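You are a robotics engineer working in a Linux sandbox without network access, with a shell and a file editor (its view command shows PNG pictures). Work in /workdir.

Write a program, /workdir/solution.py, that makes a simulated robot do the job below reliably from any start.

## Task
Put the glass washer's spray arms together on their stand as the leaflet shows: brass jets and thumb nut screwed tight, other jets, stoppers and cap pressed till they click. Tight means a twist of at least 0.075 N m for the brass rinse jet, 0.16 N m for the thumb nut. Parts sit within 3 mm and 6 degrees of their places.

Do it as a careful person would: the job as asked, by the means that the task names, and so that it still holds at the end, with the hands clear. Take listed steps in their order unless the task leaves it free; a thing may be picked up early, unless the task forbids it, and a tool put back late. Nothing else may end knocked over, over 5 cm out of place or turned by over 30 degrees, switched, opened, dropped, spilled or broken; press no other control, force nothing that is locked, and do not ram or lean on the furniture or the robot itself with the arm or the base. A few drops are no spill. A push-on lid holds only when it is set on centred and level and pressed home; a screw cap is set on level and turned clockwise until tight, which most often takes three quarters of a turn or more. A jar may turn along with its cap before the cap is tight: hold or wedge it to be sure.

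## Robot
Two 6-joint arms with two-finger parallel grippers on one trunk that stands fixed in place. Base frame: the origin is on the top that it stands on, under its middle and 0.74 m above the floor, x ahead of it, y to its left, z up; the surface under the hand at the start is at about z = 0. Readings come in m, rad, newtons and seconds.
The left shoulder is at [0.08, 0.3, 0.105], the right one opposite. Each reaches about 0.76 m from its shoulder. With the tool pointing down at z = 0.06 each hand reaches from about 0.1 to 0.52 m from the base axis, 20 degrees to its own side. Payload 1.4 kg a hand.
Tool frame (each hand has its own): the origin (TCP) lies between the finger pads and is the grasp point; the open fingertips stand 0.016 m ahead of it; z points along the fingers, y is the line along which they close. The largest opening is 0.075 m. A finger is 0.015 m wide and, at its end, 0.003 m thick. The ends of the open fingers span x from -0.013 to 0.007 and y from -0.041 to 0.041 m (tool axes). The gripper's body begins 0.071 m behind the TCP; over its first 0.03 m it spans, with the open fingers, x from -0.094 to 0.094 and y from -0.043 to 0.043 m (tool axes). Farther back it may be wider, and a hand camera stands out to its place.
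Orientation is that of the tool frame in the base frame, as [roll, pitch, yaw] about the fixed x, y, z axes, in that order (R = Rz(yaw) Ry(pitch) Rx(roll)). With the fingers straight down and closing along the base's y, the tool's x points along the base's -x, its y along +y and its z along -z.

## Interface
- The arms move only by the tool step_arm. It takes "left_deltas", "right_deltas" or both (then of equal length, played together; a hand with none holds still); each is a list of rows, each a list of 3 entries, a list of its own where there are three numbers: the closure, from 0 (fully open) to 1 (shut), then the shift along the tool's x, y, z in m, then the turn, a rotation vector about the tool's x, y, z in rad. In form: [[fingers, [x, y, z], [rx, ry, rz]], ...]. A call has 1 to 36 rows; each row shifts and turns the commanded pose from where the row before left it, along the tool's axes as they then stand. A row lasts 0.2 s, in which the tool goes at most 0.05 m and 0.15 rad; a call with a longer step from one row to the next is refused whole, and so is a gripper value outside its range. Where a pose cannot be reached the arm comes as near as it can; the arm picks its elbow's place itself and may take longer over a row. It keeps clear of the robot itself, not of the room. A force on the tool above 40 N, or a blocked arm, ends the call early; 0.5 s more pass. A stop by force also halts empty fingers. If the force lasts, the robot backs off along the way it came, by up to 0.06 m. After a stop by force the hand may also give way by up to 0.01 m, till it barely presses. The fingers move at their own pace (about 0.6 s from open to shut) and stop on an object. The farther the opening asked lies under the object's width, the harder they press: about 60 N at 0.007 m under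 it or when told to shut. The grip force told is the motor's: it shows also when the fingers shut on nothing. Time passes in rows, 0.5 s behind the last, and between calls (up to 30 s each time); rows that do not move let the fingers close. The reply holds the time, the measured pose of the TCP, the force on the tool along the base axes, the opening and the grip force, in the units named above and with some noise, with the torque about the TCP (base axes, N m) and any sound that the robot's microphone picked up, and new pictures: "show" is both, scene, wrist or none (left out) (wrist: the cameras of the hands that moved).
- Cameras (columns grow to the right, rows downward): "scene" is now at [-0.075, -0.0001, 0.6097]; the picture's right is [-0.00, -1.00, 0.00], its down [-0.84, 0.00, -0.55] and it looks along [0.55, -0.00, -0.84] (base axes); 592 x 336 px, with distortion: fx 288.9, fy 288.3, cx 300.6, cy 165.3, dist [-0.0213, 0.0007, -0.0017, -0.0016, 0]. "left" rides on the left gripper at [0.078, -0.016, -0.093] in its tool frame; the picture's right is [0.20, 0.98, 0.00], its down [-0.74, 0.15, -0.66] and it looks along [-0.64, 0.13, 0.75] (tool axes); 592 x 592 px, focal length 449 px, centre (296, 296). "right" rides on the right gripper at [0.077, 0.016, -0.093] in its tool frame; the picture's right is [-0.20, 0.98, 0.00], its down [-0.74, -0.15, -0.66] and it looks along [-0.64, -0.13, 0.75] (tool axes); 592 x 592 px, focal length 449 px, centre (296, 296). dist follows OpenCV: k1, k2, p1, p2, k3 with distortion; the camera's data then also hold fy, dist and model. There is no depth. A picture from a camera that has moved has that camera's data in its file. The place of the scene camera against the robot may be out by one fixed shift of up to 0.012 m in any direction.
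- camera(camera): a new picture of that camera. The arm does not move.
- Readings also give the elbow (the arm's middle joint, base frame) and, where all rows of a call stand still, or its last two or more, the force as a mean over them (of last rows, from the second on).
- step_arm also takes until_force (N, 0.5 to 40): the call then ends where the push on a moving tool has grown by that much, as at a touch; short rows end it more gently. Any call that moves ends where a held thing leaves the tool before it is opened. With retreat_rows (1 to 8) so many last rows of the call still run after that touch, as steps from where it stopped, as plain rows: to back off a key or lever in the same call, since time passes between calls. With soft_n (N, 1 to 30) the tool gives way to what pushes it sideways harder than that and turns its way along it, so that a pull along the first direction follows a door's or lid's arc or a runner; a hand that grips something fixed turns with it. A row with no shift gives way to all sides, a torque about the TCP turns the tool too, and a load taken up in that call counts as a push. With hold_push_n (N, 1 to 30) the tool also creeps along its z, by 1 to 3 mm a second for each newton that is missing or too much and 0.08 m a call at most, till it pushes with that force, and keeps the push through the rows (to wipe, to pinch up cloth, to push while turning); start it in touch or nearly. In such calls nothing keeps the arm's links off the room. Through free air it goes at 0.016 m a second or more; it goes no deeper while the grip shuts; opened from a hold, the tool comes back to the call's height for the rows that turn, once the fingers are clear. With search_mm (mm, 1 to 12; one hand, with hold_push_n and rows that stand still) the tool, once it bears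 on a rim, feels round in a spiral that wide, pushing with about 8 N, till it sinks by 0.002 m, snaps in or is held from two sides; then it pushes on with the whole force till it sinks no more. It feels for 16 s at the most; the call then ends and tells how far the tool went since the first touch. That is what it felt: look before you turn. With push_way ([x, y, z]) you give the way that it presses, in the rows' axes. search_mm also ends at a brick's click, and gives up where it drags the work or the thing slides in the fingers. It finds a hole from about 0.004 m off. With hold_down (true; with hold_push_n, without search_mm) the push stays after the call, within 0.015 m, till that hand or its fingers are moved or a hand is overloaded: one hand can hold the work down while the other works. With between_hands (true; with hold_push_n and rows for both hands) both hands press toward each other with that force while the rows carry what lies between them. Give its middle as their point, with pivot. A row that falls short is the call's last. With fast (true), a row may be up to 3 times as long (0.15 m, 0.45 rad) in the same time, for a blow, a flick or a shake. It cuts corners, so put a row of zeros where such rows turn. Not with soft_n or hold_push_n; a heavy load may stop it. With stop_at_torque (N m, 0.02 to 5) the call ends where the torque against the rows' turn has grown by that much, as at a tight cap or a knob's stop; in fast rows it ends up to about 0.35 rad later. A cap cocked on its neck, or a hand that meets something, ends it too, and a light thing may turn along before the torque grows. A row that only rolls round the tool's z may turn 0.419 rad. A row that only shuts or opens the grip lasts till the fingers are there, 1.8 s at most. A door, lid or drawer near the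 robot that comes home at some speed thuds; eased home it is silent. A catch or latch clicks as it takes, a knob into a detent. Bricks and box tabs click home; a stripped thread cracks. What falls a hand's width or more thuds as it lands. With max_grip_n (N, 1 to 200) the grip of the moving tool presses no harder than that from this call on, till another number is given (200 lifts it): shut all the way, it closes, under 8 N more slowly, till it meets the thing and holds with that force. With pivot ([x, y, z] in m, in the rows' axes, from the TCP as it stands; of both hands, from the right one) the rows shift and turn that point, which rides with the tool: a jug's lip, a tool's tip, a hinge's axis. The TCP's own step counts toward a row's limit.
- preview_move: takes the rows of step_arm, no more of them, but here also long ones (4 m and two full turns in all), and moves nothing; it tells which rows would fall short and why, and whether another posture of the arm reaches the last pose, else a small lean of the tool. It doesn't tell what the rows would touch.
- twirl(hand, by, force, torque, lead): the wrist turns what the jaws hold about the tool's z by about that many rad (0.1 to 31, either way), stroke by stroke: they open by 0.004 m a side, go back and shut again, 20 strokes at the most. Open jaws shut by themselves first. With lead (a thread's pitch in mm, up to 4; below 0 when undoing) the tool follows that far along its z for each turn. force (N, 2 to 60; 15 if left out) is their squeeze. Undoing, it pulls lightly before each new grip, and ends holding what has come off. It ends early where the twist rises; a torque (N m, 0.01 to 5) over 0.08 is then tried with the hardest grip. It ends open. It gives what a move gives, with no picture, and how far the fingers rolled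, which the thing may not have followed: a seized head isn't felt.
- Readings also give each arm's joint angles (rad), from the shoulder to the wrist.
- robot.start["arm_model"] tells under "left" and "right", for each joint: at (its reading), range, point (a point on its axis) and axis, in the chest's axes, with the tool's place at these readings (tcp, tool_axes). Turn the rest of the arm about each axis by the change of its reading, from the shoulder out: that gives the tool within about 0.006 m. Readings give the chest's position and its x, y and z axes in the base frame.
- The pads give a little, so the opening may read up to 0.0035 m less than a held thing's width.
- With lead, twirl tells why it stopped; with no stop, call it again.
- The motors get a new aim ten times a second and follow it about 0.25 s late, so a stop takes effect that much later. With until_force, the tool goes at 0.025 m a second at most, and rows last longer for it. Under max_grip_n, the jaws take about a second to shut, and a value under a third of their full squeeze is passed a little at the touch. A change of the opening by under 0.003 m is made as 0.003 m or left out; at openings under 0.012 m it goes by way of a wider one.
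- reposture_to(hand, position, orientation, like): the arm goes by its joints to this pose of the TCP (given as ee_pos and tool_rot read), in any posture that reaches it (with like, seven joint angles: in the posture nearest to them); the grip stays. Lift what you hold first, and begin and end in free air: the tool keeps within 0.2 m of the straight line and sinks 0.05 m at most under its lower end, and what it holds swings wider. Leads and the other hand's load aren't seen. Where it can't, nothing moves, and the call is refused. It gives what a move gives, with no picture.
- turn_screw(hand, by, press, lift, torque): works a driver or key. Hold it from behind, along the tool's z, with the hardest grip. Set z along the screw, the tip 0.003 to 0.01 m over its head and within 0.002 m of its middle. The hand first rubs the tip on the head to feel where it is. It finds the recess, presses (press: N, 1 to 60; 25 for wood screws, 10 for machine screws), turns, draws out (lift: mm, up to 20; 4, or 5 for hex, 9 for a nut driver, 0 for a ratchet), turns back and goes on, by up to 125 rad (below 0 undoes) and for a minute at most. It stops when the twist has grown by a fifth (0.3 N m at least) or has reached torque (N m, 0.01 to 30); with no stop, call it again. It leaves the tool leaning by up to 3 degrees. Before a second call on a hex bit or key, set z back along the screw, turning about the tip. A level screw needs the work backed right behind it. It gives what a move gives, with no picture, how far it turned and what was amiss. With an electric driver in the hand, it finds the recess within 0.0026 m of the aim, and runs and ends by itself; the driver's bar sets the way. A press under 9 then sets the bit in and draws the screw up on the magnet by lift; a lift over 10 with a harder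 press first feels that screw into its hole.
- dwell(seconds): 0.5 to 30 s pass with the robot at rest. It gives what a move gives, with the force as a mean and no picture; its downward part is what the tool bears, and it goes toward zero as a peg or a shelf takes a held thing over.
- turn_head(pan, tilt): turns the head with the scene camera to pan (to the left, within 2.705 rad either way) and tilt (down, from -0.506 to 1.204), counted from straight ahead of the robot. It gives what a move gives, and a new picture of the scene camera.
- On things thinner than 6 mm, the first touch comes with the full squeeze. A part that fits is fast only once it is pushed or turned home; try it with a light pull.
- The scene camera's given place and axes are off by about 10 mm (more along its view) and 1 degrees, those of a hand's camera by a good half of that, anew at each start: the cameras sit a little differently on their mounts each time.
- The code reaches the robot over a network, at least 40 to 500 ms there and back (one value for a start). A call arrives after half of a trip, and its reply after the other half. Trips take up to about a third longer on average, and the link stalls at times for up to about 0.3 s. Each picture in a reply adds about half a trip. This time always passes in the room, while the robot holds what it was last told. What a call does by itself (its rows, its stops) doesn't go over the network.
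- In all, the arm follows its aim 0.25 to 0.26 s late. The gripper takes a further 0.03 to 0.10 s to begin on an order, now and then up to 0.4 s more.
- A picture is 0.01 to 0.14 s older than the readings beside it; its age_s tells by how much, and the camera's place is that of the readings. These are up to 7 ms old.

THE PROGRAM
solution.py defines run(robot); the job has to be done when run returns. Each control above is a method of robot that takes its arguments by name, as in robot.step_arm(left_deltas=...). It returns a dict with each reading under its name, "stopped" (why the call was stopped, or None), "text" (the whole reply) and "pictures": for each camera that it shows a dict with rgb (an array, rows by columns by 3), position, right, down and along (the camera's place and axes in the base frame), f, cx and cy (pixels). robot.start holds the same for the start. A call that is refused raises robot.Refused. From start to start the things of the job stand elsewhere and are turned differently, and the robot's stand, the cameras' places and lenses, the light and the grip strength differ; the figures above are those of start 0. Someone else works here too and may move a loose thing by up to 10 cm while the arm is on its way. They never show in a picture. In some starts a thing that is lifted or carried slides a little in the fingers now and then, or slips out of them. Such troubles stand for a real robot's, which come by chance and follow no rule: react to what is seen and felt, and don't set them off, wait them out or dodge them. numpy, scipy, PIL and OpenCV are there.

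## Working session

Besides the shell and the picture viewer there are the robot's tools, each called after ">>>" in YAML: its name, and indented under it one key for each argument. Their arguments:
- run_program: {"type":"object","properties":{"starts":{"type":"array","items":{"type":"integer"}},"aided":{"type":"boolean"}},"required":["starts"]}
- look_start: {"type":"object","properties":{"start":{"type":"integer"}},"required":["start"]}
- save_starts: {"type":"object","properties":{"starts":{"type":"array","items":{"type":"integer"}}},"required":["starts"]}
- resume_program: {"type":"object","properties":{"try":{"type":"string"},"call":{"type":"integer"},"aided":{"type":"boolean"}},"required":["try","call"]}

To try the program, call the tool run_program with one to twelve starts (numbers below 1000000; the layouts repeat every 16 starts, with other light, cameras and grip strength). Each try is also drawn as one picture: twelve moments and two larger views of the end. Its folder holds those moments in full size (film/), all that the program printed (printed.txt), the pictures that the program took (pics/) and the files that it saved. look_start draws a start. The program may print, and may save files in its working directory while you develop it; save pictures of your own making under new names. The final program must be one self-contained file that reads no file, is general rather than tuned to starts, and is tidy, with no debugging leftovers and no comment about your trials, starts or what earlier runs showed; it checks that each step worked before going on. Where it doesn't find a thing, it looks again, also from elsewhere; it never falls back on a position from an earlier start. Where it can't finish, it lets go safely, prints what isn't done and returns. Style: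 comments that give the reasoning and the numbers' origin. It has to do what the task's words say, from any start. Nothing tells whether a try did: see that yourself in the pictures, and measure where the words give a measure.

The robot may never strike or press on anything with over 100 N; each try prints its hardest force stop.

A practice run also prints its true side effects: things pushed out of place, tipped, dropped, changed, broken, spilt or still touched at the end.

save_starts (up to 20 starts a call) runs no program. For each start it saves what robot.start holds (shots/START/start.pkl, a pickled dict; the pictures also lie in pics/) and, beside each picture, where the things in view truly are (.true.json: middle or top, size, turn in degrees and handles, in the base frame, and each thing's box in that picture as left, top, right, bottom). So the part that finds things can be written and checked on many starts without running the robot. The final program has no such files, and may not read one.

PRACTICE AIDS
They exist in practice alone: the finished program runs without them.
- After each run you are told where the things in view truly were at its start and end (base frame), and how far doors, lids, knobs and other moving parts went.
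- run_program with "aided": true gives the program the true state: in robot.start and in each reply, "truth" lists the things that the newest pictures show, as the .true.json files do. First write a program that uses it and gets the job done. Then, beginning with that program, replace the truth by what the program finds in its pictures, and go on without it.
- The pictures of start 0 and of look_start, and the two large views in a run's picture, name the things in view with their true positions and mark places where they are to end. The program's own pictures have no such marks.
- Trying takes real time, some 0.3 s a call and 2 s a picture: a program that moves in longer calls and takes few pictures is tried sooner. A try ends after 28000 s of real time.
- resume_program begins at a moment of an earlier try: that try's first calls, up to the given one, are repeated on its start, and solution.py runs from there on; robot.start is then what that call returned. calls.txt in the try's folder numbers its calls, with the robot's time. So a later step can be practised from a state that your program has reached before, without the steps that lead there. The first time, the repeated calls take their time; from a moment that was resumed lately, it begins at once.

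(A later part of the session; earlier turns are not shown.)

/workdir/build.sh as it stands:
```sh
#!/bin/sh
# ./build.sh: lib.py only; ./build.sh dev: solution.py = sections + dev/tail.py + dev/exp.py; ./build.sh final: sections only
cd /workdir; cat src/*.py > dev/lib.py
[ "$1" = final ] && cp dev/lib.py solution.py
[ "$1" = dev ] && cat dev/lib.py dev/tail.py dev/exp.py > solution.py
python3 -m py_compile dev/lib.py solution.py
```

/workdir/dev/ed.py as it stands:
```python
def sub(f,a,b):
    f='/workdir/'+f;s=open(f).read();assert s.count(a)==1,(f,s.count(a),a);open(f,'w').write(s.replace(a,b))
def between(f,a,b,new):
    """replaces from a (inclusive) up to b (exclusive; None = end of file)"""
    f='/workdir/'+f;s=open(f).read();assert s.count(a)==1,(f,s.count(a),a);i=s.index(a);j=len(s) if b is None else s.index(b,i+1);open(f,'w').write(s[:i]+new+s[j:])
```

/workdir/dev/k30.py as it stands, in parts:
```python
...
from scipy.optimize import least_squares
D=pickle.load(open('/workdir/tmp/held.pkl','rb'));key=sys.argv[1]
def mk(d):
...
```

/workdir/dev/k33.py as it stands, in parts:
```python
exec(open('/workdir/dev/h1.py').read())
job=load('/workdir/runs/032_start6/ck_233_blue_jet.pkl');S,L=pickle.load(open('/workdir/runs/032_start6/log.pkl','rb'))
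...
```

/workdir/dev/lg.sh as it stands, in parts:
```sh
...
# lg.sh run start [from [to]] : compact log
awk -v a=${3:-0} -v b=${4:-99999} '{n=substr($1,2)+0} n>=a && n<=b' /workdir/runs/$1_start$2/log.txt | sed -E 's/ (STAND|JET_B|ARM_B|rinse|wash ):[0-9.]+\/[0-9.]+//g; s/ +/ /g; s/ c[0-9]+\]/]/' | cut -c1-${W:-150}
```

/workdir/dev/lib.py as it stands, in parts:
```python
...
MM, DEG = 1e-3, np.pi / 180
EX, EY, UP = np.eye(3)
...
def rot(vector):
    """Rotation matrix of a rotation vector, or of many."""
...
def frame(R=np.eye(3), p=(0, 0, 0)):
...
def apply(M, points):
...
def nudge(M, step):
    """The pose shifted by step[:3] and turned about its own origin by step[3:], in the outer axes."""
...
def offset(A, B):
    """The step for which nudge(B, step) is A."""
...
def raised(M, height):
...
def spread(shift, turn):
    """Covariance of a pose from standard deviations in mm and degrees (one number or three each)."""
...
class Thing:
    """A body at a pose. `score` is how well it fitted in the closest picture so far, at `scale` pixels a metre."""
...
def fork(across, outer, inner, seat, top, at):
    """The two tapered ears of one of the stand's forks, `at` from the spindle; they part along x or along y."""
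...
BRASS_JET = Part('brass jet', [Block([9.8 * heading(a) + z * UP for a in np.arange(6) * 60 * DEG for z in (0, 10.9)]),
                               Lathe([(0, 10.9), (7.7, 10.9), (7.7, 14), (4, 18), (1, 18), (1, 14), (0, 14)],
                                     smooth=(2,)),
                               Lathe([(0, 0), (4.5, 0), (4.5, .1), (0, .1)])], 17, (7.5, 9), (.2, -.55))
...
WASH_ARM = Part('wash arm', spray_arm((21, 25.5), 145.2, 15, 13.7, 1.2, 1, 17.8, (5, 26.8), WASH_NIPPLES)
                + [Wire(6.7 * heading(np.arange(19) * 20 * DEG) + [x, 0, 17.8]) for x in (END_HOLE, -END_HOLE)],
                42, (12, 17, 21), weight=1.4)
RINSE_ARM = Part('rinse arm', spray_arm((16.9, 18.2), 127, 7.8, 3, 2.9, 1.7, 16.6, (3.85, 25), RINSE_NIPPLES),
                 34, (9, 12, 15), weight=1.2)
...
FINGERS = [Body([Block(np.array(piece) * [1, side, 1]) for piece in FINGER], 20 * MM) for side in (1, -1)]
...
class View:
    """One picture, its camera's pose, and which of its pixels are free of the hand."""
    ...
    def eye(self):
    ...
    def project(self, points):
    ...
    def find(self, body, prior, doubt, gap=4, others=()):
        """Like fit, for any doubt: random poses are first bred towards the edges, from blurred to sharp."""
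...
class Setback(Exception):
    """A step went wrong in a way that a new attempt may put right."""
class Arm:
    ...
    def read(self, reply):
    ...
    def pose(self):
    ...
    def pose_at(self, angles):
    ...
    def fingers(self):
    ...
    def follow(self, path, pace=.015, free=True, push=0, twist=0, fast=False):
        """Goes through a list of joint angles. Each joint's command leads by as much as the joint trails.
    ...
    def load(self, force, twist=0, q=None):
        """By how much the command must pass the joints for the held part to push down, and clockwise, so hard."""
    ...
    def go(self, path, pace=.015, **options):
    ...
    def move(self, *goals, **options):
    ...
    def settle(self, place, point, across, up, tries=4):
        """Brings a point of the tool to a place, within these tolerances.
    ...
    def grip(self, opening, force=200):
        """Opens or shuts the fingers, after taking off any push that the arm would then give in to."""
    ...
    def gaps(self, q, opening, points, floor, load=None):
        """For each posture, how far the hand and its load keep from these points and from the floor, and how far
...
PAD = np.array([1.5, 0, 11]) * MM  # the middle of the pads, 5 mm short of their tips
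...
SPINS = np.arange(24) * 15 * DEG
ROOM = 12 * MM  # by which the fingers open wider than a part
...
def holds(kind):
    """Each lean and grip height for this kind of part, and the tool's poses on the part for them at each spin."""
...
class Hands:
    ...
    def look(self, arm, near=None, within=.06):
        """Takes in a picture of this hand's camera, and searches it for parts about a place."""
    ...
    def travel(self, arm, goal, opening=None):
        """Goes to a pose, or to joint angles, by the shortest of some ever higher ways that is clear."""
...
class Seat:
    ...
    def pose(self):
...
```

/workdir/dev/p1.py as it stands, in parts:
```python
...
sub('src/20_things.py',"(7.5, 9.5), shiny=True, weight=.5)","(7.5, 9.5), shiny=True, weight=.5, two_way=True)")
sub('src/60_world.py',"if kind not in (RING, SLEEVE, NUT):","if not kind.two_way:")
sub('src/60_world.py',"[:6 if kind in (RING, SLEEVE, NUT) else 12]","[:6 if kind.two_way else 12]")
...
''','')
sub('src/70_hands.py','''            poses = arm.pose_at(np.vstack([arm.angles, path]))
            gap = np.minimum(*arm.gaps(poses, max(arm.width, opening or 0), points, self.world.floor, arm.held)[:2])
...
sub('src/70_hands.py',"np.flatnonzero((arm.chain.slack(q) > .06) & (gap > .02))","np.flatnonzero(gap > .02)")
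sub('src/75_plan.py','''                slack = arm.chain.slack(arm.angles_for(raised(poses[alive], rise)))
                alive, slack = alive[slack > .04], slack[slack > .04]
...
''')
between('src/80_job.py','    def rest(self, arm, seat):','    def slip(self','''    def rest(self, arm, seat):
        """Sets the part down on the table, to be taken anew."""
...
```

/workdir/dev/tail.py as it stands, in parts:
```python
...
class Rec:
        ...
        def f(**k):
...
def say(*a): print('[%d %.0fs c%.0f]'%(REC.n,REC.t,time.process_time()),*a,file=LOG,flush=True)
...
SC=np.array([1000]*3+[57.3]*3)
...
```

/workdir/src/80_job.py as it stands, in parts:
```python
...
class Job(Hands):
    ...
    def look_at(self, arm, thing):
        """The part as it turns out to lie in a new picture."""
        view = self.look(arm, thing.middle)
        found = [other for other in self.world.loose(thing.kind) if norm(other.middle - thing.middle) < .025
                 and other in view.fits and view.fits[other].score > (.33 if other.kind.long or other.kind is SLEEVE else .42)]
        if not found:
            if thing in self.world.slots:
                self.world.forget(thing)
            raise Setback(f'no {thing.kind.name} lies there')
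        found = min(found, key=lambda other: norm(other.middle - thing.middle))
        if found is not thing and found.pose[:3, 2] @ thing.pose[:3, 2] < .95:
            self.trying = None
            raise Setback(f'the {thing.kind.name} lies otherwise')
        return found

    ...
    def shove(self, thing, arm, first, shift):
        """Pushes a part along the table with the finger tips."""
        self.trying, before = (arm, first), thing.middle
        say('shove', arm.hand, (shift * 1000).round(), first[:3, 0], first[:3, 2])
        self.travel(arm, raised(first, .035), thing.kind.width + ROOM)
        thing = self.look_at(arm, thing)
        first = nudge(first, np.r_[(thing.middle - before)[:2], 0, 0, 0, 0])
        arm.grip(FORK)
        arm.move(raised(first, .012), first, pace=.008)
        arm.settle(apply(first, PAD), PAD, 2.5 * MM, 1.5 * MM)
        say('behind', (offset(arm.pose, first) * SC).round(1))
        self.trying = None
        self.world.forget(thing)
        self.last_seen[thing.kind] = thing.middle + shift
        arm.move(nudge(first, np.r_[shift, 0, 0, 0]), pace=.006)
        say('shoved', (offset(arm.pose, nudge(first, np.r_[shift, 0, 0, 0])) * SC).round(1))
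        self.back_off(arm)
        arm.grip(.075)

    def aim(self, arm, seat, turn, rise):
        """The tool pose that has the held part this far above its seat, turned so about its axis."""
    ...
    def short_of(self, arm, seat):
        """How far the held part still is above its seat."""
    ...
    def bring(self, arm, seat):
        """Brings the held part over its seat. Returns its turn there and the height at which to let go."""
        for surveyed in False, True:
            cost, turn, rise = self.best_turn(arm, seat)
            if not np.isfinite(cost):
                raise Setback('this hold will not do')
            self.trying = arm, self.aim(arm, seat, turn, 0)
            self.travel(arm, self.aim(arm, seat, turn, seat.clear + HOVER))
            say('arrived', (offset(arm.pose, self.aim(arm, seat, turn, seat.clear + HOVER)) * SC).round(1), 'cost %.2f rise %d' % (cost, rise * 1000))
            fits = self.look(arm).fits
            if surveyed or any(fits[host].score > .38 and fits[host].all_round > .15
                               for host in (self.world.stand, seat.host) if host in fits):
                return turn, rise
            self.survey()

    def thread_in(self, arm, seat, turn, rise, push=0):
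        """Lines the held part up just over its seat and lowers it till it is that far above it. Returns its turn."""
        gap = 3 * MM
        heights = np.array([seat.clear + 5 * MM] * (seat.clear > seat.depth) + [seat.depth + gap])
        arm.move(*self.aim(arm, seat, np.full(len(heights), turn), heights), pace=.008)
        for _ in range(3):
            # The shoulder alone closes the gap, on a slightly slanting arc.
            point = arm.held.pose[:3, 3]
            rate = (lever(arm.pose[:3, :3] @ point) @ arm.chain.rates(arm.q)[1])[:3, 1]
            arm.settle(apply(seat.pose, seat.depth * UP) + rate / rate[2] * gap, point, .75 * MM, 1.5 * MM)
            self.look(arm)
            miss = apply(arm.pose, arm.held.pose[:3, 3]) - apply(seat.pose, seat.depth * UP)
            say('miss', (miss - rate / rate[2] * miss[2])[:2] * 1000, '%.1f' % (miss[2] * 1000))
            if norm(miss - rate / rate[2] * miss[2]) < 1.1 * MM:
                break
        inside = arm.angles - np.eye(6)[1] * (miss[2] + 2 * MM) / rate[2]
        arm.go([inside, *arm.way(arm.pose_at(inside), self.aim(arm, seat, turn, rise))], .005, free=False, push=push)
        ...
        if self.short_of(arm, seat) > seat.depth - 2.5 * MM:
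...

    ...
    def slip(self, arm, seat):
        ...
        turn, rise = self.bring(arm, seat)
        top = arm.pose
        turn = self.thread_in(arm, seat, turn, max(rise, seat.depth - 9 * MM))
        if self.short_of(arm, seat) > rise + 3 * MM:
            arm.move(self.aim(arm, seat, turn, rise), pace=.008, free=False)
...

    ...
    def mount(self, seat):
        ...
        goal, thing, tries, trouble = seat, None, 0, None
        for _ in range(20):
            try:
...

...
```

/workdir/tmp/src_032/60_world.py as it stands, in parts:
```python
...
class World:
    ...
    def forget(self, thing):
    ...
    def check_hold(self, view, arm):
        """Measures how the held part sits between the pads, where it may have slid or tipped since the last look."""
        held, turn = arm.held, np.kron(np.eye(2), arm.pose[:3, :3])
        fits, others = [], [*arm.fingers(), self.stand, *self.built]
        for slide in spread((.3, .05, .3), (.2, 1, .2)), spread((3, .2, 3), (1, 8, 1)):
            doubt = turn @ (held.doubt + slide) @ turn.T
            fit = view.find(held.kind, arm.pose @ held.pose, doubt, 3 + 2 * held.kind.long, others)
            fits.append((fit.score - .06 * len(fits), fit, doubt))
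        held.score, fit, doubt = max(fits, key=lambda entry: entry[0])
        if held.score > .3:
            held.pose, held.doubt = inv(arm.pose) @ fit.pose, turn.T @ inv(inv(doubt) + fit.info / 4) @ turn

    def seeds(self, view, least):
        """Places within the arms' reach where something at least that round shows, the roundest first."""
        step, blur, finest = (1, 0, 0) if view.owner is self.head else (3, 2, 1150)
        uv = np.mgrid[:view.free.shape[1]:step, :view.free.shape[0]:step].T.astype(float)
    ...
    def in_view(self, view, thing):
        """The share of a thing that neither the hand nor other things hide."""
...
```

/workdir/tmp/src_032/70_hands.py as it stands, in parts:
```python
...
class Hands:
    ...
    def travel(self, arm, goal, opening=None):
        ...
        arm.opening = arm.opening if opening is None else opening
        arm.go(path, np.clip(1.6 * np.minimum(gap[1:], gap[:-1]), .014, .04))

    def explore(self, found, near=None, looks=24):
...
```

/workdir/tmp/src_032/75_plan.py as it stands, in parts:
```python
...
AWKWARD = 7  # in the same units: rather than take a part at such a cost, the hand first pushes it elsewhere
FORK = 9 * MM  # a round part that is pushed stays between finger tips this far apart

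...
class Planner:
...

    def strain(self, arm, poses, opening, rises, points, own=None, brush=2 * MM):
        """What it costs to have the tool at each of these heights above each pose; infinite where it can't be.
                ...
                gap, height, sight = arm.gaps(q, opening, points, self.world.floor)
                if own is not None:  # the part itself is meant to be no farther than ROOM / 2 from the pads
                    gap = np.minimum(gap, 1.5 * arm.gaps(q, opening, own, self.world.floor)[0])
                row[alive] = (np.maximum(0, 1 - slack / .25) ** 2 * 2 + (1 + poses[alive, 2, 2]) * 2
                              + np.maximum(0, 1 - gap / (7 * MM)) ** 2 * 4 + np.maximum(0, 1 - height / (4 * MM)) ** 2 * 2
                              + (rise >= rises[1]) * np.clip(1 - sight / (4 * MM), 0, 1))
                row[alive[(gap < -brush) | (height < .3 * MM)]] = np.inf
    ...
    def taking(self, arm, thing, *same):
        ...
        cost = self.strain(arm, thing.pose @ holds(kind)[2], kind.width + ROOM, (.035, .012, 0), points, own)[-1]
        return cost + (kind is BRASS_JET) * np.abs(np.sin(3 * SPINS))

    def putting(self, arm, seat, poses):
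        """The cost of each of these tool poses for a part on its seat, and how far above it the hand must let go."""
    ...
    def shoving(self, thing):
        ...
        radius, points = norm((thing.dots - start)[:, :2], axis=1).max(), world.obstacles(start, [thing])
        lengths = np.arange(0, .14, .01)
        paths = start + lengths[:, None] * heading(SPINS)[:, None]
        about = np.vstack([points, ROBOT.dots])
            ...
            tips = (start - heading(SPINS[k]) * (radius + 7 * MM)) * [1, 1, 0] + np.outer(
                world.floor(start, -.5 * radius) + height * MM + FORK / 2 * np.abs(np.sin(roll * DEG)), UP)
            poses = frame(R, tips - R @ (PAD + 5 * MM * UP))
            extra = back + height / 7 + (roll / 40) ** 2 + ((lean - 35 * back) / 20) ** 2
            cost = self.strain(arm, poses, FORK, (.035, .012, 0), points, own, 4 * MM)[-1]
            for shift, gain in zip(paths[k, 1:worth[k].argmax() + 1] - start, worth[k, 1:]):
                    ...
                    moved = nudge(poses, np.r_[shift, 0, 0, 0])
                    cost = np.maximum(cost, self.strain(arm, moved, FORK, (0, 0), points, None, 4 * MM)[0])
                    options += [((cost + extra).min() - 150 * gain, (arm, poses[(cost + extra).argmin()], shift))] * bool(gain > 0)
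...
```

```bash
cd /workdir && cat > dev/k34.py <<'E'
exec(open('/workdir/dev/h1.py').read())
D=pickle.load(open('/workdir/tmp/held.pkl','rb'))
base=View.edges
def thin(self,body,M,gap,others):
    p,w=base(self,body,M,gap*.5,others);k=np.unique((self.project(apply(M,p))/gap).round(),axis=0,return_index=True)[1];return p[k],w[k]
rng=np.random.default_rng(0)
for key,kind in ('W',WASH_ARM),('R',RINSE_ARM):
  for d in D[key]:
    v=View(d['pic']);v.pose=d['mount'];F=[Thing(b,frame(p=s*d['width']/2*EY)) for b,s in zip(FINGERS,(1,-1))];o=d['name']
    steps=[np.r_[rng.normal(0,2e-3),0,rng.normal(0,2e-3),0,rng.normal(0,.04),0] for _ in range(5)]
    for fn in base,thin:
      View.edges=fn;t=time.time();fs=[v.find(kind,nudge(d['pose'],s),spread((3.2,.25,3.2),(1.2,8.5,1.4)),5,F) for s in steps];P=np.array([f.pose[:3,3] for f in fs])*1000
      o+=' | %.2f %s sd %s %.1fs'%(np.median([f.score for f in fs]),np.median(P,0).round(1),P.std(0).round(1),(time.time()-t)/5)
    print(o)
E
python3 dev/k34.py
```

```text
032_start6 59 | 0.65 [ 9.5  0.1 30.4] sd [0.2 0.  0.2] 0.1s | 0.60 [ 8.8  0.  31.1] sd [0.4 0.  0.4] 0.1s
032_start6 163 | 0.29 [-1.6  0.2 28.8] sd [2.5 0.1 1.1] 0.2s | 0.16 [-4.7  0.1 33.2] sd [1.9 0.  1.9] 0.2s
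032_start3 49 | 0.59 [10.   0.1 28. ] sd [0.  0.  0.1] 0.1s | 0.59 [10.   0.1 28. ] sd [0. 0. 0.] 0.1s
032_start3 67 | 0.58 [-5.9 -0.  29.5] sd [0.3 0.  0.2] 0.1s | 0.57 [-6.  -0.  29.5] sd [0.2 0.  0.2] 0.1s
032_start4 64 | 0.57 [ 9.7  0.1 27.1] sd [0.1 0.  0.1] 0.1s | 0.60 [ 9.7  0.1 27.1] sd [0. 0. 0.] 0.1s
032_start8 42 | 0.60 [ 8.8  0.1 25.1] sd [0.3 0.  0.3] 0.1s | 0.63 [ 9.   0.1 24.9] sd [0.4 0.  0.4] 0.1s
027_start0 48 | 0.63 [ 9.4  0.  26.6] sd [0.  0.  0.1] 0.1s | 0.63 [ 9.4  0.  26.6] sd [0.1 0.  0.1] 0.1s
032_start6 117 | 0.59 [12.1 -0.1 28. ] sd [0.3 0.  0.1] 0.1s | 0.61 [12.  -0.1 28. ] sd [0. 0. 0.] 0.1s
032_start3 353 | 0.58 [ 8.8  0.1 23.2] sd [0.5 0.  0.6] 0.1s | 0.62 [ 9.5  0.2 22.6] sd [0.1 0.  0.1] 0.1s
032_start4 405 | 0.50 [ 9.8 -0.1 24. ] sd [1.  0.  1.3] 0.1s | 0.45 [ 6.7 -0.1 28.1] sd [2.7 0.1 3.3] 0.1s
032_start8 302 | 0.56 [ 9.7 -0.1 21.3] sd [0.1 0.  0.1] 0.1s | 0.60 [ 9.7 -0.1 21.2] sd [0.2 0.  0.3] 0.1s
027_start0 233 | 0.17 [ 9.5 -0.  32.8] sd [2.1 0.  1.8] 0.1s | 0.11 [10.1 -0.  31. ] sd [3.3 0.  2.9] 0.1s
```

```bash
cd /workdir && python3 - <<'E'
exec(open('dev/ed.py').read())
f='src/60_world.py'
between(f,"        held, turn = arm.held, np.kron(np.eye(2), arm.pose[:3, :3])\n","        if held.score > .3:",'''        held, turn = arm.held, np.kron(np.eye(2), arm.pose[:3, :3])
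        others, firm, loose = [*arm.fingers(), self.stand, *self.built], spread((.3, .05, .3), (.2, 1, .2)), spread((3, .2, 3), (1, 8, 1))

        def tried(slide, swing, handicap):
            R, doubt = rot(swing * DEG * EY), turn @ (held.doubt + slide) @ turn.T
            fit = view.find(held.kind, arm.pose @ frame(R, PAD - R @ PAD) @ held.pose, doubt, 3 + 2 * held.kind.long, others)
            return fit.score - handicap, fit, doubt

        fits = [tried(firm, 0, 0), tried(loose, 0, .06)]
        if max(entry[0] for entry in fits) < .3:
            fits += [tried(loose, swing, .15) for swing in (-60, -45, -30, -15, 15, 30, 45, 60)]
        held.score, fit, doubt = max(fits, key=lambda entry: entry[0])
''')
f='src/75_plan.py'
sub(f,"def strain(self, arm, poses, opening, rises, points, own=None, brush=2 * MM):","def strain(self, arm, poses, opening, rises, points, own=None, brush=2 * MM):")
sub(f,'''                if own is not None:  # the part itself is meant to be no farther than ROOM / 2 from the pads
                    gap = np.minimum(gap, 1.5 * arm.gaps(q, opening, own, self.world.floor)[0])
''','''                blind = np.clip(1 - sight / (4 * MM), 0, 1) * (rise >= rises[1])
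                if own is not None:  # the part itself is meant to be no farther than ROOM / 2 from the pads
                    gap = np.minimum(gap, 1.5 * arm.gaps(q, opening, own, self.world.floor)[0])
                    blind += 2.5 * blind ** 2  # and it can't be taken unseen
''')
sub(f,'''                              + np.maximum(0, 1 - gap / (7 * MM)) ** 2 * 4 + np.maximum(0, 1 - height / (4 * MM)) ** 2 * 2
                              + (rise >= rises[1]) * np.clip(1 - sight / (4 * MM), 0, 1))''','''                              + np.maximum(0, 1 - gap / (7 * MM)) ** 2 * 4 + np.maximum(0, 1 - height / (3.5 * MM)) ** 2 * 2
                              + blind)''')
sub(f,'''        return cost + (kind is BRASS_JET) * np.abs(np.sin(3 * SPINS))

    def putting''','''        shallow = (holds(kind)[1][:, None] - kind.grips[0]) / (8 * MM) * (kind.height < .02)  # the tips may pass over it
        return cost + shallow + (kind is BRASS_JET) * np.abs(np.sin(3 * SPINS))

    def putting''')
sub(f,"FORK = 9 * MM  # a round part that is pushed stays between finger tips this far apart","FORK = .52  # a round part that is pushed stays between finger tips that are this share of its width apart")
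sub(f,'''        lengths = np.arange(0, .14, .01)
''','''        lengths, fork = np.arange(0, .14, .01), FORK * thing.kind.width
''')
sub(f,"height * MM + FORK / 2 *","height * MM + fork / 2 *")
sub(f,"self.strain(arm, poses, FORK, (.035","self.strain(arm, poses, fork, (.035")
sub(f,"self.strain(arm, moved, FORK, (0, 0)","self.strain(arm, moved, fork, (0, 0)")
f='src/80_job.py'
sub(f,'''            if thing in self.world.slots:
                self.world.forget(thing)
            raise Setback(f'no {thing.kind.name} lies there')''','''            if thing in self.world.slots and (self.world.in_view(view, thing) > .5 or not thing.score):
                self.world.forget(thing)
            raise Setback(f'no {thing.kind.name} shows there')''')
sub(f,'''        self.travel(arm, raised(first, .035), thing.kind.width + ROOM)
        thing = self.look_at(arm, thing)
        first = nudge(first, np.r_[(thing.middle - before)[:2], 0, 0, 0, 0])
        arm.grip(FORK)
''','''        fork, hidden = FORK * thing.kind.width, first[:3, 0] @ shift < 0  # by the fingers, unless they are open
        self.travel(arm, raised(first, .035), thing.kind.width + ROOM if hidden else fork)
        thing = self.look_at(arm, thing)
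        first = nudge(first, np.r_[(thing.middle - before)[:2], 0, 0, 0, 0])
        arm.grip(fork)
''')
sub(f,'''            fits = self.look(arm).fits
            if surveyed''','''            axis, fits = arm.held.pose[:3, 2], self.look(arm).fits
            if axis @ arm.held.pose[:3, 2] < np.cos(20 * DEG):
                raise Setback(f'the {seat.kind.name} has turned in the fingers')
            if surveyed''')
between(f,"    def thread_in(self","        for _ in range(3):\n            # The shoulder alone",'''    def over_tip(self, arm, seat, turn):
        """Lowers the held part a little way over the spindle's tip: too little to press hard if it is caught on top."""
        arm.move(self.aim(arm, seat, turn, seat.clear + 5 * MM), pace=.008)
        arm.settle(apply(seat.pose, (seat.clear + 5 * MM) * UP), arm.held.pose[:3, 3], 2 * MM, 3 * MM, 2)
        arm.move(self.aim(arm, seat, turn, seat.clear - 12 * MM), pace=.008)
        say('over tip', (offset(arm.pose, self.aim(arm, seat, turn, seat.clear)) * SC).round(1))
        if self.short_of(arm, seat) > seat.clear - 4 * MM:
            raise Setback(f'the {seat.kind.name} misses the spindle')

    def thread_in(self, arm, seat, turn, rise, push=0):
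        """Lines the held part up just over its seat and lowers it till it is that far above it. Returns its turn."""
        gap = 3 * MM
        arm.move(self.aim(arm, seat, turn, seat.depth + gap), pace=.008)
''')
sub(f,'''        top = arm.pose
        turn = self.thread_in''','''        top = arm.pose
        self.over_tip(arm, seat, turn)
        turn = self.thread_in''')
E
./build.sh; cat dev/k25.py | head -20; cat dev/k6.py | head -30
```

```text
exec(open('/workdir/dev/h1.py').read())
job=load('/workdir/tmp/s6.pkl');w=job.world;P=job.planner
t=min(w.loose(STOPPER),key=lambda t:t.middle[0]);a=job.arms[0]
for d in (-3,0,2,4):
    ROBOT=Body([tube(60, 0, 400)] + [shape for y in (300, -300) for shape in (tube(64-d, 0, 151-d, at=(60, y, 0)), box((30, 107-d), (y - 112+d, y + 112-d), (0, 52-d)))], 10 * MM)
    s=P.shoving(t);print(d,[round(P.taking(x,t).min(),1) for x in job.arms],s and (s[0].hand,s[2]*1000,s[1][:3,0],s[1][:3,2],(s[0].chain.tool(s[0].angles_for(s[1]))-s[1])[:3,3]*1000))
# dry run of the regrasp planner with awkward parts placed as in the layouts
exec(open('/workdir/dev/h1.py').read())
CK={BLUE_JET:'ck_*_wash_arm',ORANGE_JET:'ck_*_wash_arm',STOPPER:'ck_*_orange_jet',BRASS_JET:'ck_*_rinse_arm',NUT:'ck_*_brass_jet',CAP:'ck_*_thumb_nut',SLEEVE:'ck_*_stopper',RING:'ck_*_sleeve'}
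import glob
def chain(kind,x,y,tilt,yaw):
    f=sorted(glob.glob('/workdir/runs/027_start0/'+CK[kind]+'.pkl'),key=lambda f:int(f.split('ck_')[1].split('_')[0]))[-1]
    job=load(f);w=job.world;P=job.planner;P.failures=[];S=w.stand
    for t in w.loose():
        if t.kind is kind or norm(t.middle[:2]-[x*MM-.01,y*MM])<.04: w.forget(t)
    for t in list(w.built):
        if t.kind is kind and kind is not RING: w.forget(t)
    host=lambda k:[t for t in w.built if t.kind is k][0]
    seat={BLUE_JET:lambda:Seat(kind,'press',host(WASH_ARM),(52.3,0,17.9),9,9),ORANGE_JET:lambda:Seat(kind,'press',host(WASH_ARM),(104.7,0,17.9),9,9),STOPPER:lambda:Seat(kind,'press',host(WASH_ARM),(END_HOLE,0,8.6),9,9),
      BRASS_JET:lambda:Seat(kind,'screw',host(RINSE_ARM),(58.5,0,16.8),8,8),NUT:lambda:Seat(NUT,'screw',S,(0,0,123.7),24.3,24.3),CAP:lambda:Seat(CAP,'press',S,(0,0,139),9,9),SLEEVE:lambda:Seat(kind,'slip',S,(0,0,63),60,85),RING:lambda:Seat(kind,'slip',S,(0,0,85.8),38,62)}[kind]()
    R=rot(yaw*DEG*UP)@rot(tilt*DEG*EY);p=np.array([x-10,y,0])*MM;p[2]=(w.floor(p) if tilt%90==0 else 0)-((kind.corners-kind.middle)@R[2]).min()
    t=w.enter(Thing(kind,frame(R,p-R@kind.middle)),spread(1,1));t.score=.7;o='%s(%d,%d t%d y%d):'%(kind.name,x,y,tilt,yaw);t0=time.time()
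    for _ in range(6):
        t,cost,arm,after,goal=P.choose([t],seat)
        if cost>AWKWARD:
            t1=time.time();s=P.shoving(t)
            if s: o+=' | (%.1f) shove %s %s x%s z%s %.0fs'%(cost,s[0].hand[0],(s[2][:2]*1000).round(),s[1][:3,0].round(1),s[1][:3,2].round(1),time.time()-t1);t.pose=nudge(t.pose,np.r_[s[2]*(1-11*MM/norm(s[2])),0,0,0]);t.pose=raised(t.pose,w.floor(t.middle,-.005)-t.dots[:,2].min());continue
        if not arm: o+=' FAIL';break
        tk=P.taking(arm,t);c=tk+after;g,s=np.unravel_index(c.argmin(),c.shape);le,gr,G=holds(kind)
        o+=' | %s lean %d (%.1f+%.1f)'%(arm.hand[0],le[g]/DEG,tk[g,s],after[g,s]);w.forget(t);arm.held=Thing(kind,inv(G[g,s]))
        if goal is seat: o+=' seat %.1f'%job.best_turn(arm,seat)[0];arm.held=None;break
        cost,tool,pose=P.setting_down(arm,goal);o+=' rest %.1f t%d'%(cost,np.degrees(np.arccos((tool@arm.held.pose)[2,2])));arm.held=None
        t=w.enter(Thing(kind,pose),spread(1,1));t.score=.7
    print(o,'%.0fs'%(time.time()-t0),flush=True)
if __name__=='__main__':
  L=[(STOPPER,128,-340,180,0),(STOPPER,124,-340,180,0),(STOPPER,167,-295,180,0),(STOPPER,163,-295,0,0),(STOPPER,151,-325,90,168),(STOPPER,155,-325,90,90),(NUT,175,-291,23,180),(NUT,170,-291,23,180)]+[(k,x,y,90,yaw) for k,x,y in [(SLEEVE,450,104),(BLUE_JET,490,-310),(BLUE_JET,163,-485)] for yaw in (0,90)]
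```

```bash
cd /workdir && python3 - <<'E'
exec(open('dev/ed.py').read())
f='src/75_plan.py'
sub(f,'''        shallow = (holds(kind)[1][:, None] - kind.grips[0]) / (8 * MM) * (kind.height < .02)  # the tips may pass over it
        return cost + shallow + (kind is BRASS_JET) * np.abs(np.sin(3 * SPINS))
''','''        if kind.height < .02 and thing.pose[2, 2] > .5:  # the finger tips may pass over a low part
            cost = cost + (holds(kind)[1][:, None] - kind.grips[0]) / (8 * MM)
        return cost + (kind is BRASS_JET) * np.abs(np.sin(3 * SPINS))
''')
E
./build.sh; tail -5 dev/k6.py; timeout 500 python3 dev/k6.py 2>&1 | cut -c1-330
```

```text
        t=w.enter(Thing(kind,pose),spread(1,1));t.score=.7
    print(o,'%.0fs'%(time.time()-t0),flush=True)
if __name__=='__main__':
  L=[(STOPPER,128,-340,180,0),(STOPPER,124,-340,180,0),(STOPPER,167,-295,180,0),(STOPPER,163,-295,0,0),(STOPPER,151,-325,90,168),(STOPPER,155,-325,90,90),(NUT,175,-291,23,180),(NUT,170,-291,23,180)]+[(k,x,y,90,yaw) for k,x,y in [(SLEEVE,450,104),(BLUE_JET,490,-310),(BLUE_JET,163,-485)] for yaw in (0,90)]
  for a in L[int(sys.argv[1])::2]: chain(*a)
Traceback (most recent call last):
  File "/workdir/dev/k6.py", line 31, in <module>
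    for a in L[int(sys.argv[1])::2]: chain(*a)
                   ~~~~~~~~^^^
IndexError: list index out of range
```

```bash
cd /workdir && (timeout 300 python3 dev/k6.py 0 > tmp/o0.txt 2>&1 & timeout 300 python3 dev/k6.py 1 > tmp/o1.txt 2>&1; wait); cat tmp/o0.txt tmp/o1.txt | cut -c1-330
```

```text
stopper(128,-340 t180 y0): | (inf) shove r [  -0. -140.] x[ 0.   0.9 -0.3] z[-0.6 -0.3 -0.8] 1s | r lean 150 (1.3+11.3) rest 1.1 t100 | l lean 59 (0.8+6.0) rest 2.2 t9 | r lean 0 (-0.0+0.8) seat 0.8 16s
stopper(167,-295 t180 y0): | (inf) shove r [16. 58.] x[0.3 1.  0. ] z[-0.3  0.1 -1. ] 2s | r lean 160 (0.8+12.4) rest 2.2 t110 | l lean 59 (0.8+6.0) rest 2.2 t9 | r lean 0 (-0.0+0.8) seat 0.8 15s
stopper(151,-325 t90 y168): | (inf) shove r [-10. -39.] x[-0.3 -1.   0. ] z[-0.3  0.1 -1. ] 1s | (inf) shove r [ -8. -29.] x[-0.3 -1.   0. ] z[-0.3  0.1 -1. ] 1s | (inf) shove r [  -0. -100.] x[ 0.   0.9 -0.3] z[-0.5 -0.3 -0.8] 0s | r lean -40 (2.1+5.6) rest 1.8 t10 | r lean 0 (-0.0+0.8) seat 0.8 18s
thumb nut(175,-291 t23 y180): | (inf) shove r [16. 58.] x[0.3 1.  0. ] z[-0.2  0.  -1. ] 2s | r lean -20 (0.7+2.1) seat 1.1 5s
sleeve(450,104 t90 y0): | r lean -40 (1.2+1.3) seat 0.9 3s
blue jet(490,-310 t90 y0): | r lean 119 (0.7+10.1) rest 0.5 t100 | l lean -50 (1.0+5.4) rest 1.8 t20 | r lean 0 (0.2+0.5) seat 0.5 4s
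blue jet(163,-485 t90 y0): | r lean -90 (0.0+9.4) rest 0.0 t89 | l lean 59 (0.7+5.7) rest 2.0 t20 | r lean 0 (0.2+0.5) seat 0.5 4s
stopper(124,-340 t180 y0): | (inf) shove r [  -0. -140.] x[ 0.   0.9 -0.3] z[-0.6 -0.3 -0.8] 1s | r lean 150 (1.3+11.3) rest 1.1 t100 | l lean 59 (0.8+6.0) rest 2.2 t9 | r lean 0 (-0.0+0.8) seat 0.8 15s
stopper(163,-295 t0 y0): | r lean -20 (0.1+2.1) seat 1.3 3s
stopper(155,-325 t90 y90): | (inf) shove r [-15. -26.] x[-0.5 -0.9  0. ] z[-0.3  0.2 -1. ] 1s | r lean -90 (3.8+9.3) rest 0.0 t89 | l lean 59 (0.5+6.0) rest 2.2 t9 | r lean 0 (0.0+0.8) seat 0.8 12s
thumb nut(170,-291 t23 y180): | (inf) shove r [16. 58.] x[0.3 1.  0. ] z[-0.2  0.  -1. ] 2s | r lean -29 (1.0+3.1) seat 1.3 6s
sleeve(450,104 t90 y90): | r lean -40 (0.7+1.3) seat 0.9 3s
blue jet(490,-310 t90 y90): | (inf) shove r [ 16. -58.] x[ 0.3 -1.   0. ] z[ 0.  0. -1.] 2s | r lean -90 (0.0+9.4) rest 0.0 t89 | l lean 59 (0.7+5.7) rest 2.0 t20 | r lean 0 (0.2+0.5) seat 0.5 10s
blue jet(163,-485 t90 y90): | (inf) shove r [-30.   0.] x[-1.  0.  0.] z[ 0.  0. -1.] 2s | r lean -50 (1.0+5.4) rest 1.8 t20 | r lean 0 (0.2+0.5) seat 0.5 8s
```

```bash
cd /workdir && python3 - <<'E'
exec(open('dev/ed.py').read())
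f='src/70_hands.py'
sub(f,'''        arm.go(path, np.clip(1.6 * np.minimum(gap[1:], gap[:-1]), .014, .04))
''','''        trouble = arm.follow(path, np.clip(1.6 * np.minimum(gap[1:], gap[:-1]), .014, .04))
        miss = offset(arm.pose, arm.pose_at(end))  # a look and a finer move come next, so nearly there will do
        if trouble and ('held thing' in trouble or norm(miss[:3]) > 12 * MM or norm(miss[3:]) > .12):
            raise Setback(trouble)
''')
sub('src/80_job.py','for _ in range(20):','for _ in range(30):')
E
cat dev/exp.py; ./build.sh dev
```

```text
def experiment(robot): real_run(robot)
```

>>> run_program:
  starts: [97,98,101,102]

```text
start 97: the program ran to its end; ended at 1982 s after 772 calls; force stops 0; side effects: none; picture: runs/034_start97/film.png
truly, at the start (base frame, m): spray arm stand middle [0.325, -0.105, 0.074], turned -90.0 degrees; bearing ring middle [0.163, 0.251, 0.009], turned -49.0 degrees; bearing ring middle [0.278, 0.134, 0.013], turned 36.0 degrees; bearing ring middle [0.275, 0.078, 0.005], turned -161.0 degrees; spacer sleeve middle [0.434, 0.199, 0.019], turned -104.0 degrees; wash arm middle [0.325, 0.335, 0.032], turned 0.0 degrees; rinse arm middle [0.325, 0.245, 0.031], turned -90.0 degrees; drive jet middle [0.443, -0.408, 0.017], turned 12.0 degrees; wash jet middle [0.309, -0.525, 0.017], turned 160.0 degrees; wash jet middle [0.426, -0.323, 0.017], turned -42.0 degrees; wash jet middle [0.361, -0.464, 0.017], turned -43.0 degrees; wash jet middle [0.243, -0.31, 0.017], turned -74.0 degrees; drive jet middle [0.25, -0.39, 0.017], turned 109.0 degrees; end stopper middle [0.185, -0.308, 0.019], turned -105.0 degrees; end stopper middle [0.468, -0.337, 0.019], turned -32.0 degrees; brass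 rinse jet middle [0.329, -0.348, 0.017], turned -40.0 degrees
truly, at the end (base frame, m): spray arm stand middle [0.325, -0.105, 0.074], turned -90.0 degrees; bearing ring middle [0.325, -0.105, 0.119], turned -1.0 degrees; wash arm middle [0.324, -0.105, 0.053], turned -90.0 degrees; rinse arm middle [0.324, -0.105, 0.109], turned -90.0 degrees; drive jet middle [0.324, -0.001, 0.066], turned -172.0 degrees; wash jet middle [0.324, -0.183, 0.066], turned 27.0 degrees; wash jet middle [0.324, -0.053, 0.066], turned 109.0 degrees; wash jet middle [0.324, -0.157, 0.066], turned -41.0 degrees; wash jet middle [0.324, -0.027, 0.066], turned 72.0 degrees; drive jet middle [0.324, -0.209, 0.066], turned -66.0 degrees; end stopper middle [0.324, -0.235, 0.059], turned 105.0 degrees; end stopper middle [0.324, 0.025, 0.059], turned -99.0 degrees; brass rinse jet middle [0.382, -0.105, 0.121], turned 82.0 degrees; brass rinse jet middle [0.436, -0.106, 0.121], turned 59.0 degrees; brass rinse jet middle [0.266, -0.105, 0.121], turned 101.0 degrees; brass rinse jet middle [0.212, -0.104, 0.121], turned -35.0 degrees
All parts are in place, clicked in or screwed tight.

start 98: the program ran to its end; ended at 2209 s after 758 calls; force stops 0; side effects: none; picture: runs/034_start98/film.png
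truly, at the start (base frame, m): spray arm stand middle [0.328, -0.103, 0.074], turned -91.0 degrees; bearing ring middle [0.342, 0.301, 0.013], turned 89.0 degrees; bearing ring middle [0.357, 0.125, 0.011], turned -169.0 degrees; bearing ring middle [0.26, 0.085, 0.005], turned -83.0 degrees; spacer sleeve middle [0.456, 0.149, 0.019], turned 3.0 degrees; wash arm middle [0.336, 0.341, 0.032], turned -3.0 degrees; rinse arm middle [0.331, 0.251, 0.031], turned -93.0 degrees; drive jet middle [0.408, -0.341, 0.017], turned 53.0 degrees; wash jet middle [0.289, -0.318, 0.017], turned -17.0 degrees; wash jet middle [0.328, -0.318, 0.017], turned 109.0 degrees; drive jet middle [0.365, -0.43, 0.017], turned -90.0 degrees; end stopper middle [0.197, -0.299, 0.019], turned 9.0 degrees; brass rinse jet middle [0.364, -0.377, 0.017], turned 71.0 degrees; brass rinse jet middle [0.278, -0.381, 0.017], turned -31.0 degrees; brass rinse jet middle [0.322, -0.403, 0.017], turned -98.0 degrees; brass rinse jet middle [0.461, -0.329, 0.017], turned 83.0 degrees
truly, at the end (base frame, m): spray arm stand middle [0.328, -0.103, 0.074], turned -91.0 degrees; bearing ring middle [0.328, -0.104, 0.119], turned -72.0 degrees; wash arm middle [0.328, -0.103, 0.053], turned -91.0 degrees; rinse arm middle [0.327, -0.103, 0.109], turned -91.0 degrees; drive jet middle [0.326, -0.207, 0.066], turned -122.0 degrees; wash jet middle [0.326, -0.181, 0.066], turned -124.0 degrees; wash jet middle [0.329, -0.051, 0.066], turned -1.0 degrees; wash jet middle [0.327, -0.155, 0.066], turned -146.0 degrees; wash jet middle [0.33, -0.025, 0.066], turned -88.0 degrees; drive jet middle [0.33, 0.001, 0.066], turned 88.0 degrees; end stopper middle [0.331, 0.027, 0.059], turned -145.0 degrees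; end stopper middle [0.325, -0.233, 0.059], turned -27.0 degrees; brass rinse jet middle [0.215, -0.101, 0.121], turned -104.0 degrees; brass rinse jet middle [0.385, -0.105, 0.121], turned -25.0 degrees; brass rinse jet middle [0.269, -0.102, 0.121], turned -16.0 degrees; brass rinse jet middle [0.439, -0.106, 0.121], turned 6.0 degrees
All parts are in place, clicked in or screwed tight.

start 101: the program ran to its end; ended at 2140 s after 770 calls; force stops 0; side effects: none; picture: runs/034_start101/film.png
truly, at the start (base frame, m): spray arm stand middle [0.325, -0.105, 0.074], turned -90.0 degrees; bearing ring middle [0.194, 0.293, 0.013], turned 86.0 degrees; bearing ring middle [0.294, 0.082, 0.005], turned 35.0 degrees; bearing ring middle [0.29, 0.201, 0.013], turned -29.0 degrees; spacer sleeve middle [0.339, 0.372, 0.019], turned 8.0 degrees; wash arm middle [0.37, 0.279, 0.022], turned 176.0 degrees; rinse arm middle [0.261, 0.164, 0.024], turned -72.0 degrees; drive jet middle [0.257, -0.279, 0.017], turned -115.0 degrees; wash jet middle [0.399, -0.508, 0.017], turned -137.0 degrees; wash jet middle [0.365, -0.31, 0.017], turned -90.0 degrees; wash jet middle [0.34, -0.434, 0.017], turned -2.0 degrees; drive jet middle [0.269, -0.435, 0.017], turned 122.0 degrees; end stopper middle [0.461, -0.469, 0.019], turned 166.0 degrees; end stopper middle [0.311, -0.278, 0.019], turned -28.0 degrees; brass rinse jet middle [0.299, -0.331, 0.017], turned -90.0 degrees; brass rinse jet middle [0.247, -0.351, 0.017], turned 174.0 degrees
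truly, at the end (base frame, m): spray arm stand middle [0.325, -0.105, 0.074], turned -90.0 degrees; bearing ring middle [0.325, -0.105, 0.119], turned -54.0 degrees; bearing ring middle [0.325, -0.105, 0.092], turned 41.0 degrees; spacer sleeve middle [0.325, -0.105, 0.076], turned -82.0 degrees; wash arm middle [0.325, -0.105, 0.053], turned 90.0 degrees; rinse arm middle [0.324, -0.105, 0.109], turned -90.0 degrees; drive jet middle [0.324, -0.209, 0.066], turned -143.0 degrees; wash jet middle [0.324, -0.157, 0.066], turned 108.0 degrees; wash jet middle [0.324, -0.183, 0.066], turned -177.0 degrees; wash jet middle [0.325, -0.053, 0.066], turned 28.0 degrees; wash jet middle [0.325, -0.027, 0.066], turned 177.0 degrees; drive jet middle [0.326, -0.001, 0.066], turned -35.0 degrees; end stopper middle [0.326, 0.025, 0.059], turned -133.0 degrees; end stopper middle [0.324, -0.235, 0.059], turned -26.0 degrees; brass rinse jet middle [0.382, -0.105, 0.121], turned -53.0 degrees; brass rinse jet middle [0.212, -0.104, 0.121], turned 165.0 degrees
All parts are in place, clicked in or screwed tight.

start 102: the program ran to its end; ended at 2855 s after 1017 calls; force stops 0; side effects: none; picture: runs/034_start102/film.png
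truly, at the start (base frame, m): spray arm stand middle [0.25, -0.108, 0.074], turned -89.0 degrees; bearing ring middle [0.432, 0.304, 0.013], turned -147.0 degrees; bearing ring middle [0.289, 0.134, 0.013], turned 22.0 degrees; bearing ring middle [0.347, 0.126, 0.011], turned -31.0 degrees; spacer sleeve middle [0.18, 0.17, 0.019], turned 21.0 degrees; wash arm middle [0.312, 0.34, 0.032], turned 2.0 degrees; rinse arm middle [0.315, 0.25, 0.031], turned -88.0 degrees; drive jet middle [0.436, -0.544, 0.009], turned -179.0 degrees; wash jet middle [0.352, -0.475, 0.017], turned -42.0 degrees; wash jet middle [0.33, -0.564, 0.009], turned -166.0 degrees; wash jet middle [0.366, -0.354, 0.017], turned 3.0 degrees; wash jet middle [0.252, -0.357, 0.017], turned 9.0 degrees; drive jet middle [0.337, -0.403, 0.017], turned -151.0 degrees; end stopper middle [0.128, -0.34, 0.011], turned -64.0 degrees; end stopper middle [0.194, -0.287, 0.019], turned -41.0 degrees; brass rinse jet middle [0.331, -0.325, 0.017], turned -170.0 degrees
truly, at the end (base frame, m): spray arm stand middle [0.251, -0.108, 0.074], turned -89.0 degrees; bearing ring middle [0.25, -0.108, 0.092], turned 91.0 degrees; bearing ring middle [0.251, -0.108, 0.119], turned -85.0 degrees; wash arm middle [0.25, -0.108, 0.053], turned -89.0 degrees; rinse arm middle [0.251, -0.108, 0.109], turned -89.0 degrees; drive jet middle [0.248, -0.004, 0.066], turned 171.0 degrees; wash jet middle [0.249, -0.056, 0.066], turned 153.0 degrees; wash jet middle [0.249, -0.03, 0.066], turned 50.0 degrees; wash jet middle [0.252, -0.16, 0.066], turned -17.0 degrees; wash jet middle [0.252, -0.186, 0.066], turned -140.0 degrees; drive jet middle [0.253, -0.212, 0.066], turned 29.0 degrees; end stopper middle [0.248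, 0.022, 0.059], turned -143.0 degrees; end stopper middle [0.253, -0.238, 0.059], turned 116.0 degrees; brass rinse jet middle [0.309, -0.107, 0.121], turned 62.0 degrees; brass rinse jet middle [0.139, -0.109, 0.121], turned 7.0 degrees; brass rinse jet middle [0.193, -0.108, 0.121], turned -41.0 degrees
All parts are in place, clicked in or screwed tight.
```

```bash
cd /workdir; for s in 97 98 101 102; do echo start $s; grep -E "SETBACK|STOPPED|shove " runs/034_start$s/log.txt | sed -E 's/ c[0-9]+\]/]/' | cut -c1-110; tail -1 runs/034_start$s/log.txt; done
```

```text
start 97
[195 480s] SETBACK the stopper does not click
[205 501s] SETBACK the stopper does not click
[214 519s] SETBACK the stopper does not click
[772 1982s c303] end
start 98
[175 519s] SETBACK the stopper does not go on
[183 540s] SETBACK the stopper does not go on
[192 561s] SETBACK the stopper does not go on
[489 1428s] SETBACK this hold will not do
[489 1428s] SETBACK this hold will not do
[489 1428s] SETBACK this hold will not do
[509 1478s] SETBACK the brass jet does not go on
[620 1762s] SETBACK the ring lies otherwise
[758 2208s c287] end
start 101
[20 80s] SETBACK no ring shows there
[112 315s] SETBACK the blue jet does not go on
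[274 752s] SETBACK the stopper does not click
[296 804s] SETBACK no sleeve shows there
[483 1331s] STOPPED step_arm stopped in row 9 (right hand): the held thing left the tool; the commanded pose i
[484 1332s] SETBACK stopped in row 9 (right hand): the held thing left the tool; the commanded pose is now the
[573 1564s] SETBACK the brass jet lies otherwise
[770 2140s c324] end
start 102
[20 84s] SETBACK no ring shows there
[76 227s] SETBACK the blue jet lies otherwise
[140 373s] SETBACK the blue jet does not go on
[220 604s] SETBACK the orange jet lies otherwise
[223 622s] SETBACK no orange jet shows there
[228 648s] SETBACK the orange jet lies otherwise
[333 997s] shove right [  -0. -130.    0.] [-0. -1.  0.] [-0.59  0.   -0.81]
[335 1016s] SETBACK right hand out of reach, approached as far as the arm can
[336 1016s] shove right [  -0. -130.    0.] [-0. -1.  0.] [-0.59  0.   -0.81]
[344 1045s] SETBACK the stopper is hard to get at
[378 1164s] STOPPED step_arm stopped in row 7 (left hand): the arm was blocked (hand on something outside); th
[379 1165s] SETBACK the stopper does not click
[390 1189s] STOPPED step_arm stopped in row 7 (left hand): the arm was blocked (hand on something outside); th
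[391 1190s] SETBACK the stopper does not click
[402 1213s] SETBACK the stopper does not click
[441 1315s] SETBACK the stopper does not go on
[450 1340s] SETBACK the stopper does not go on
[464 1368s] SETBACK the stopper does not go on
[494 1444s] SETBACK the stopper does not click
[522 1512s] SETBACK the sleeve lies otherwise
[858 2421s] SETBACK no hold on a ring will do
[1017 2855s c529] end
```

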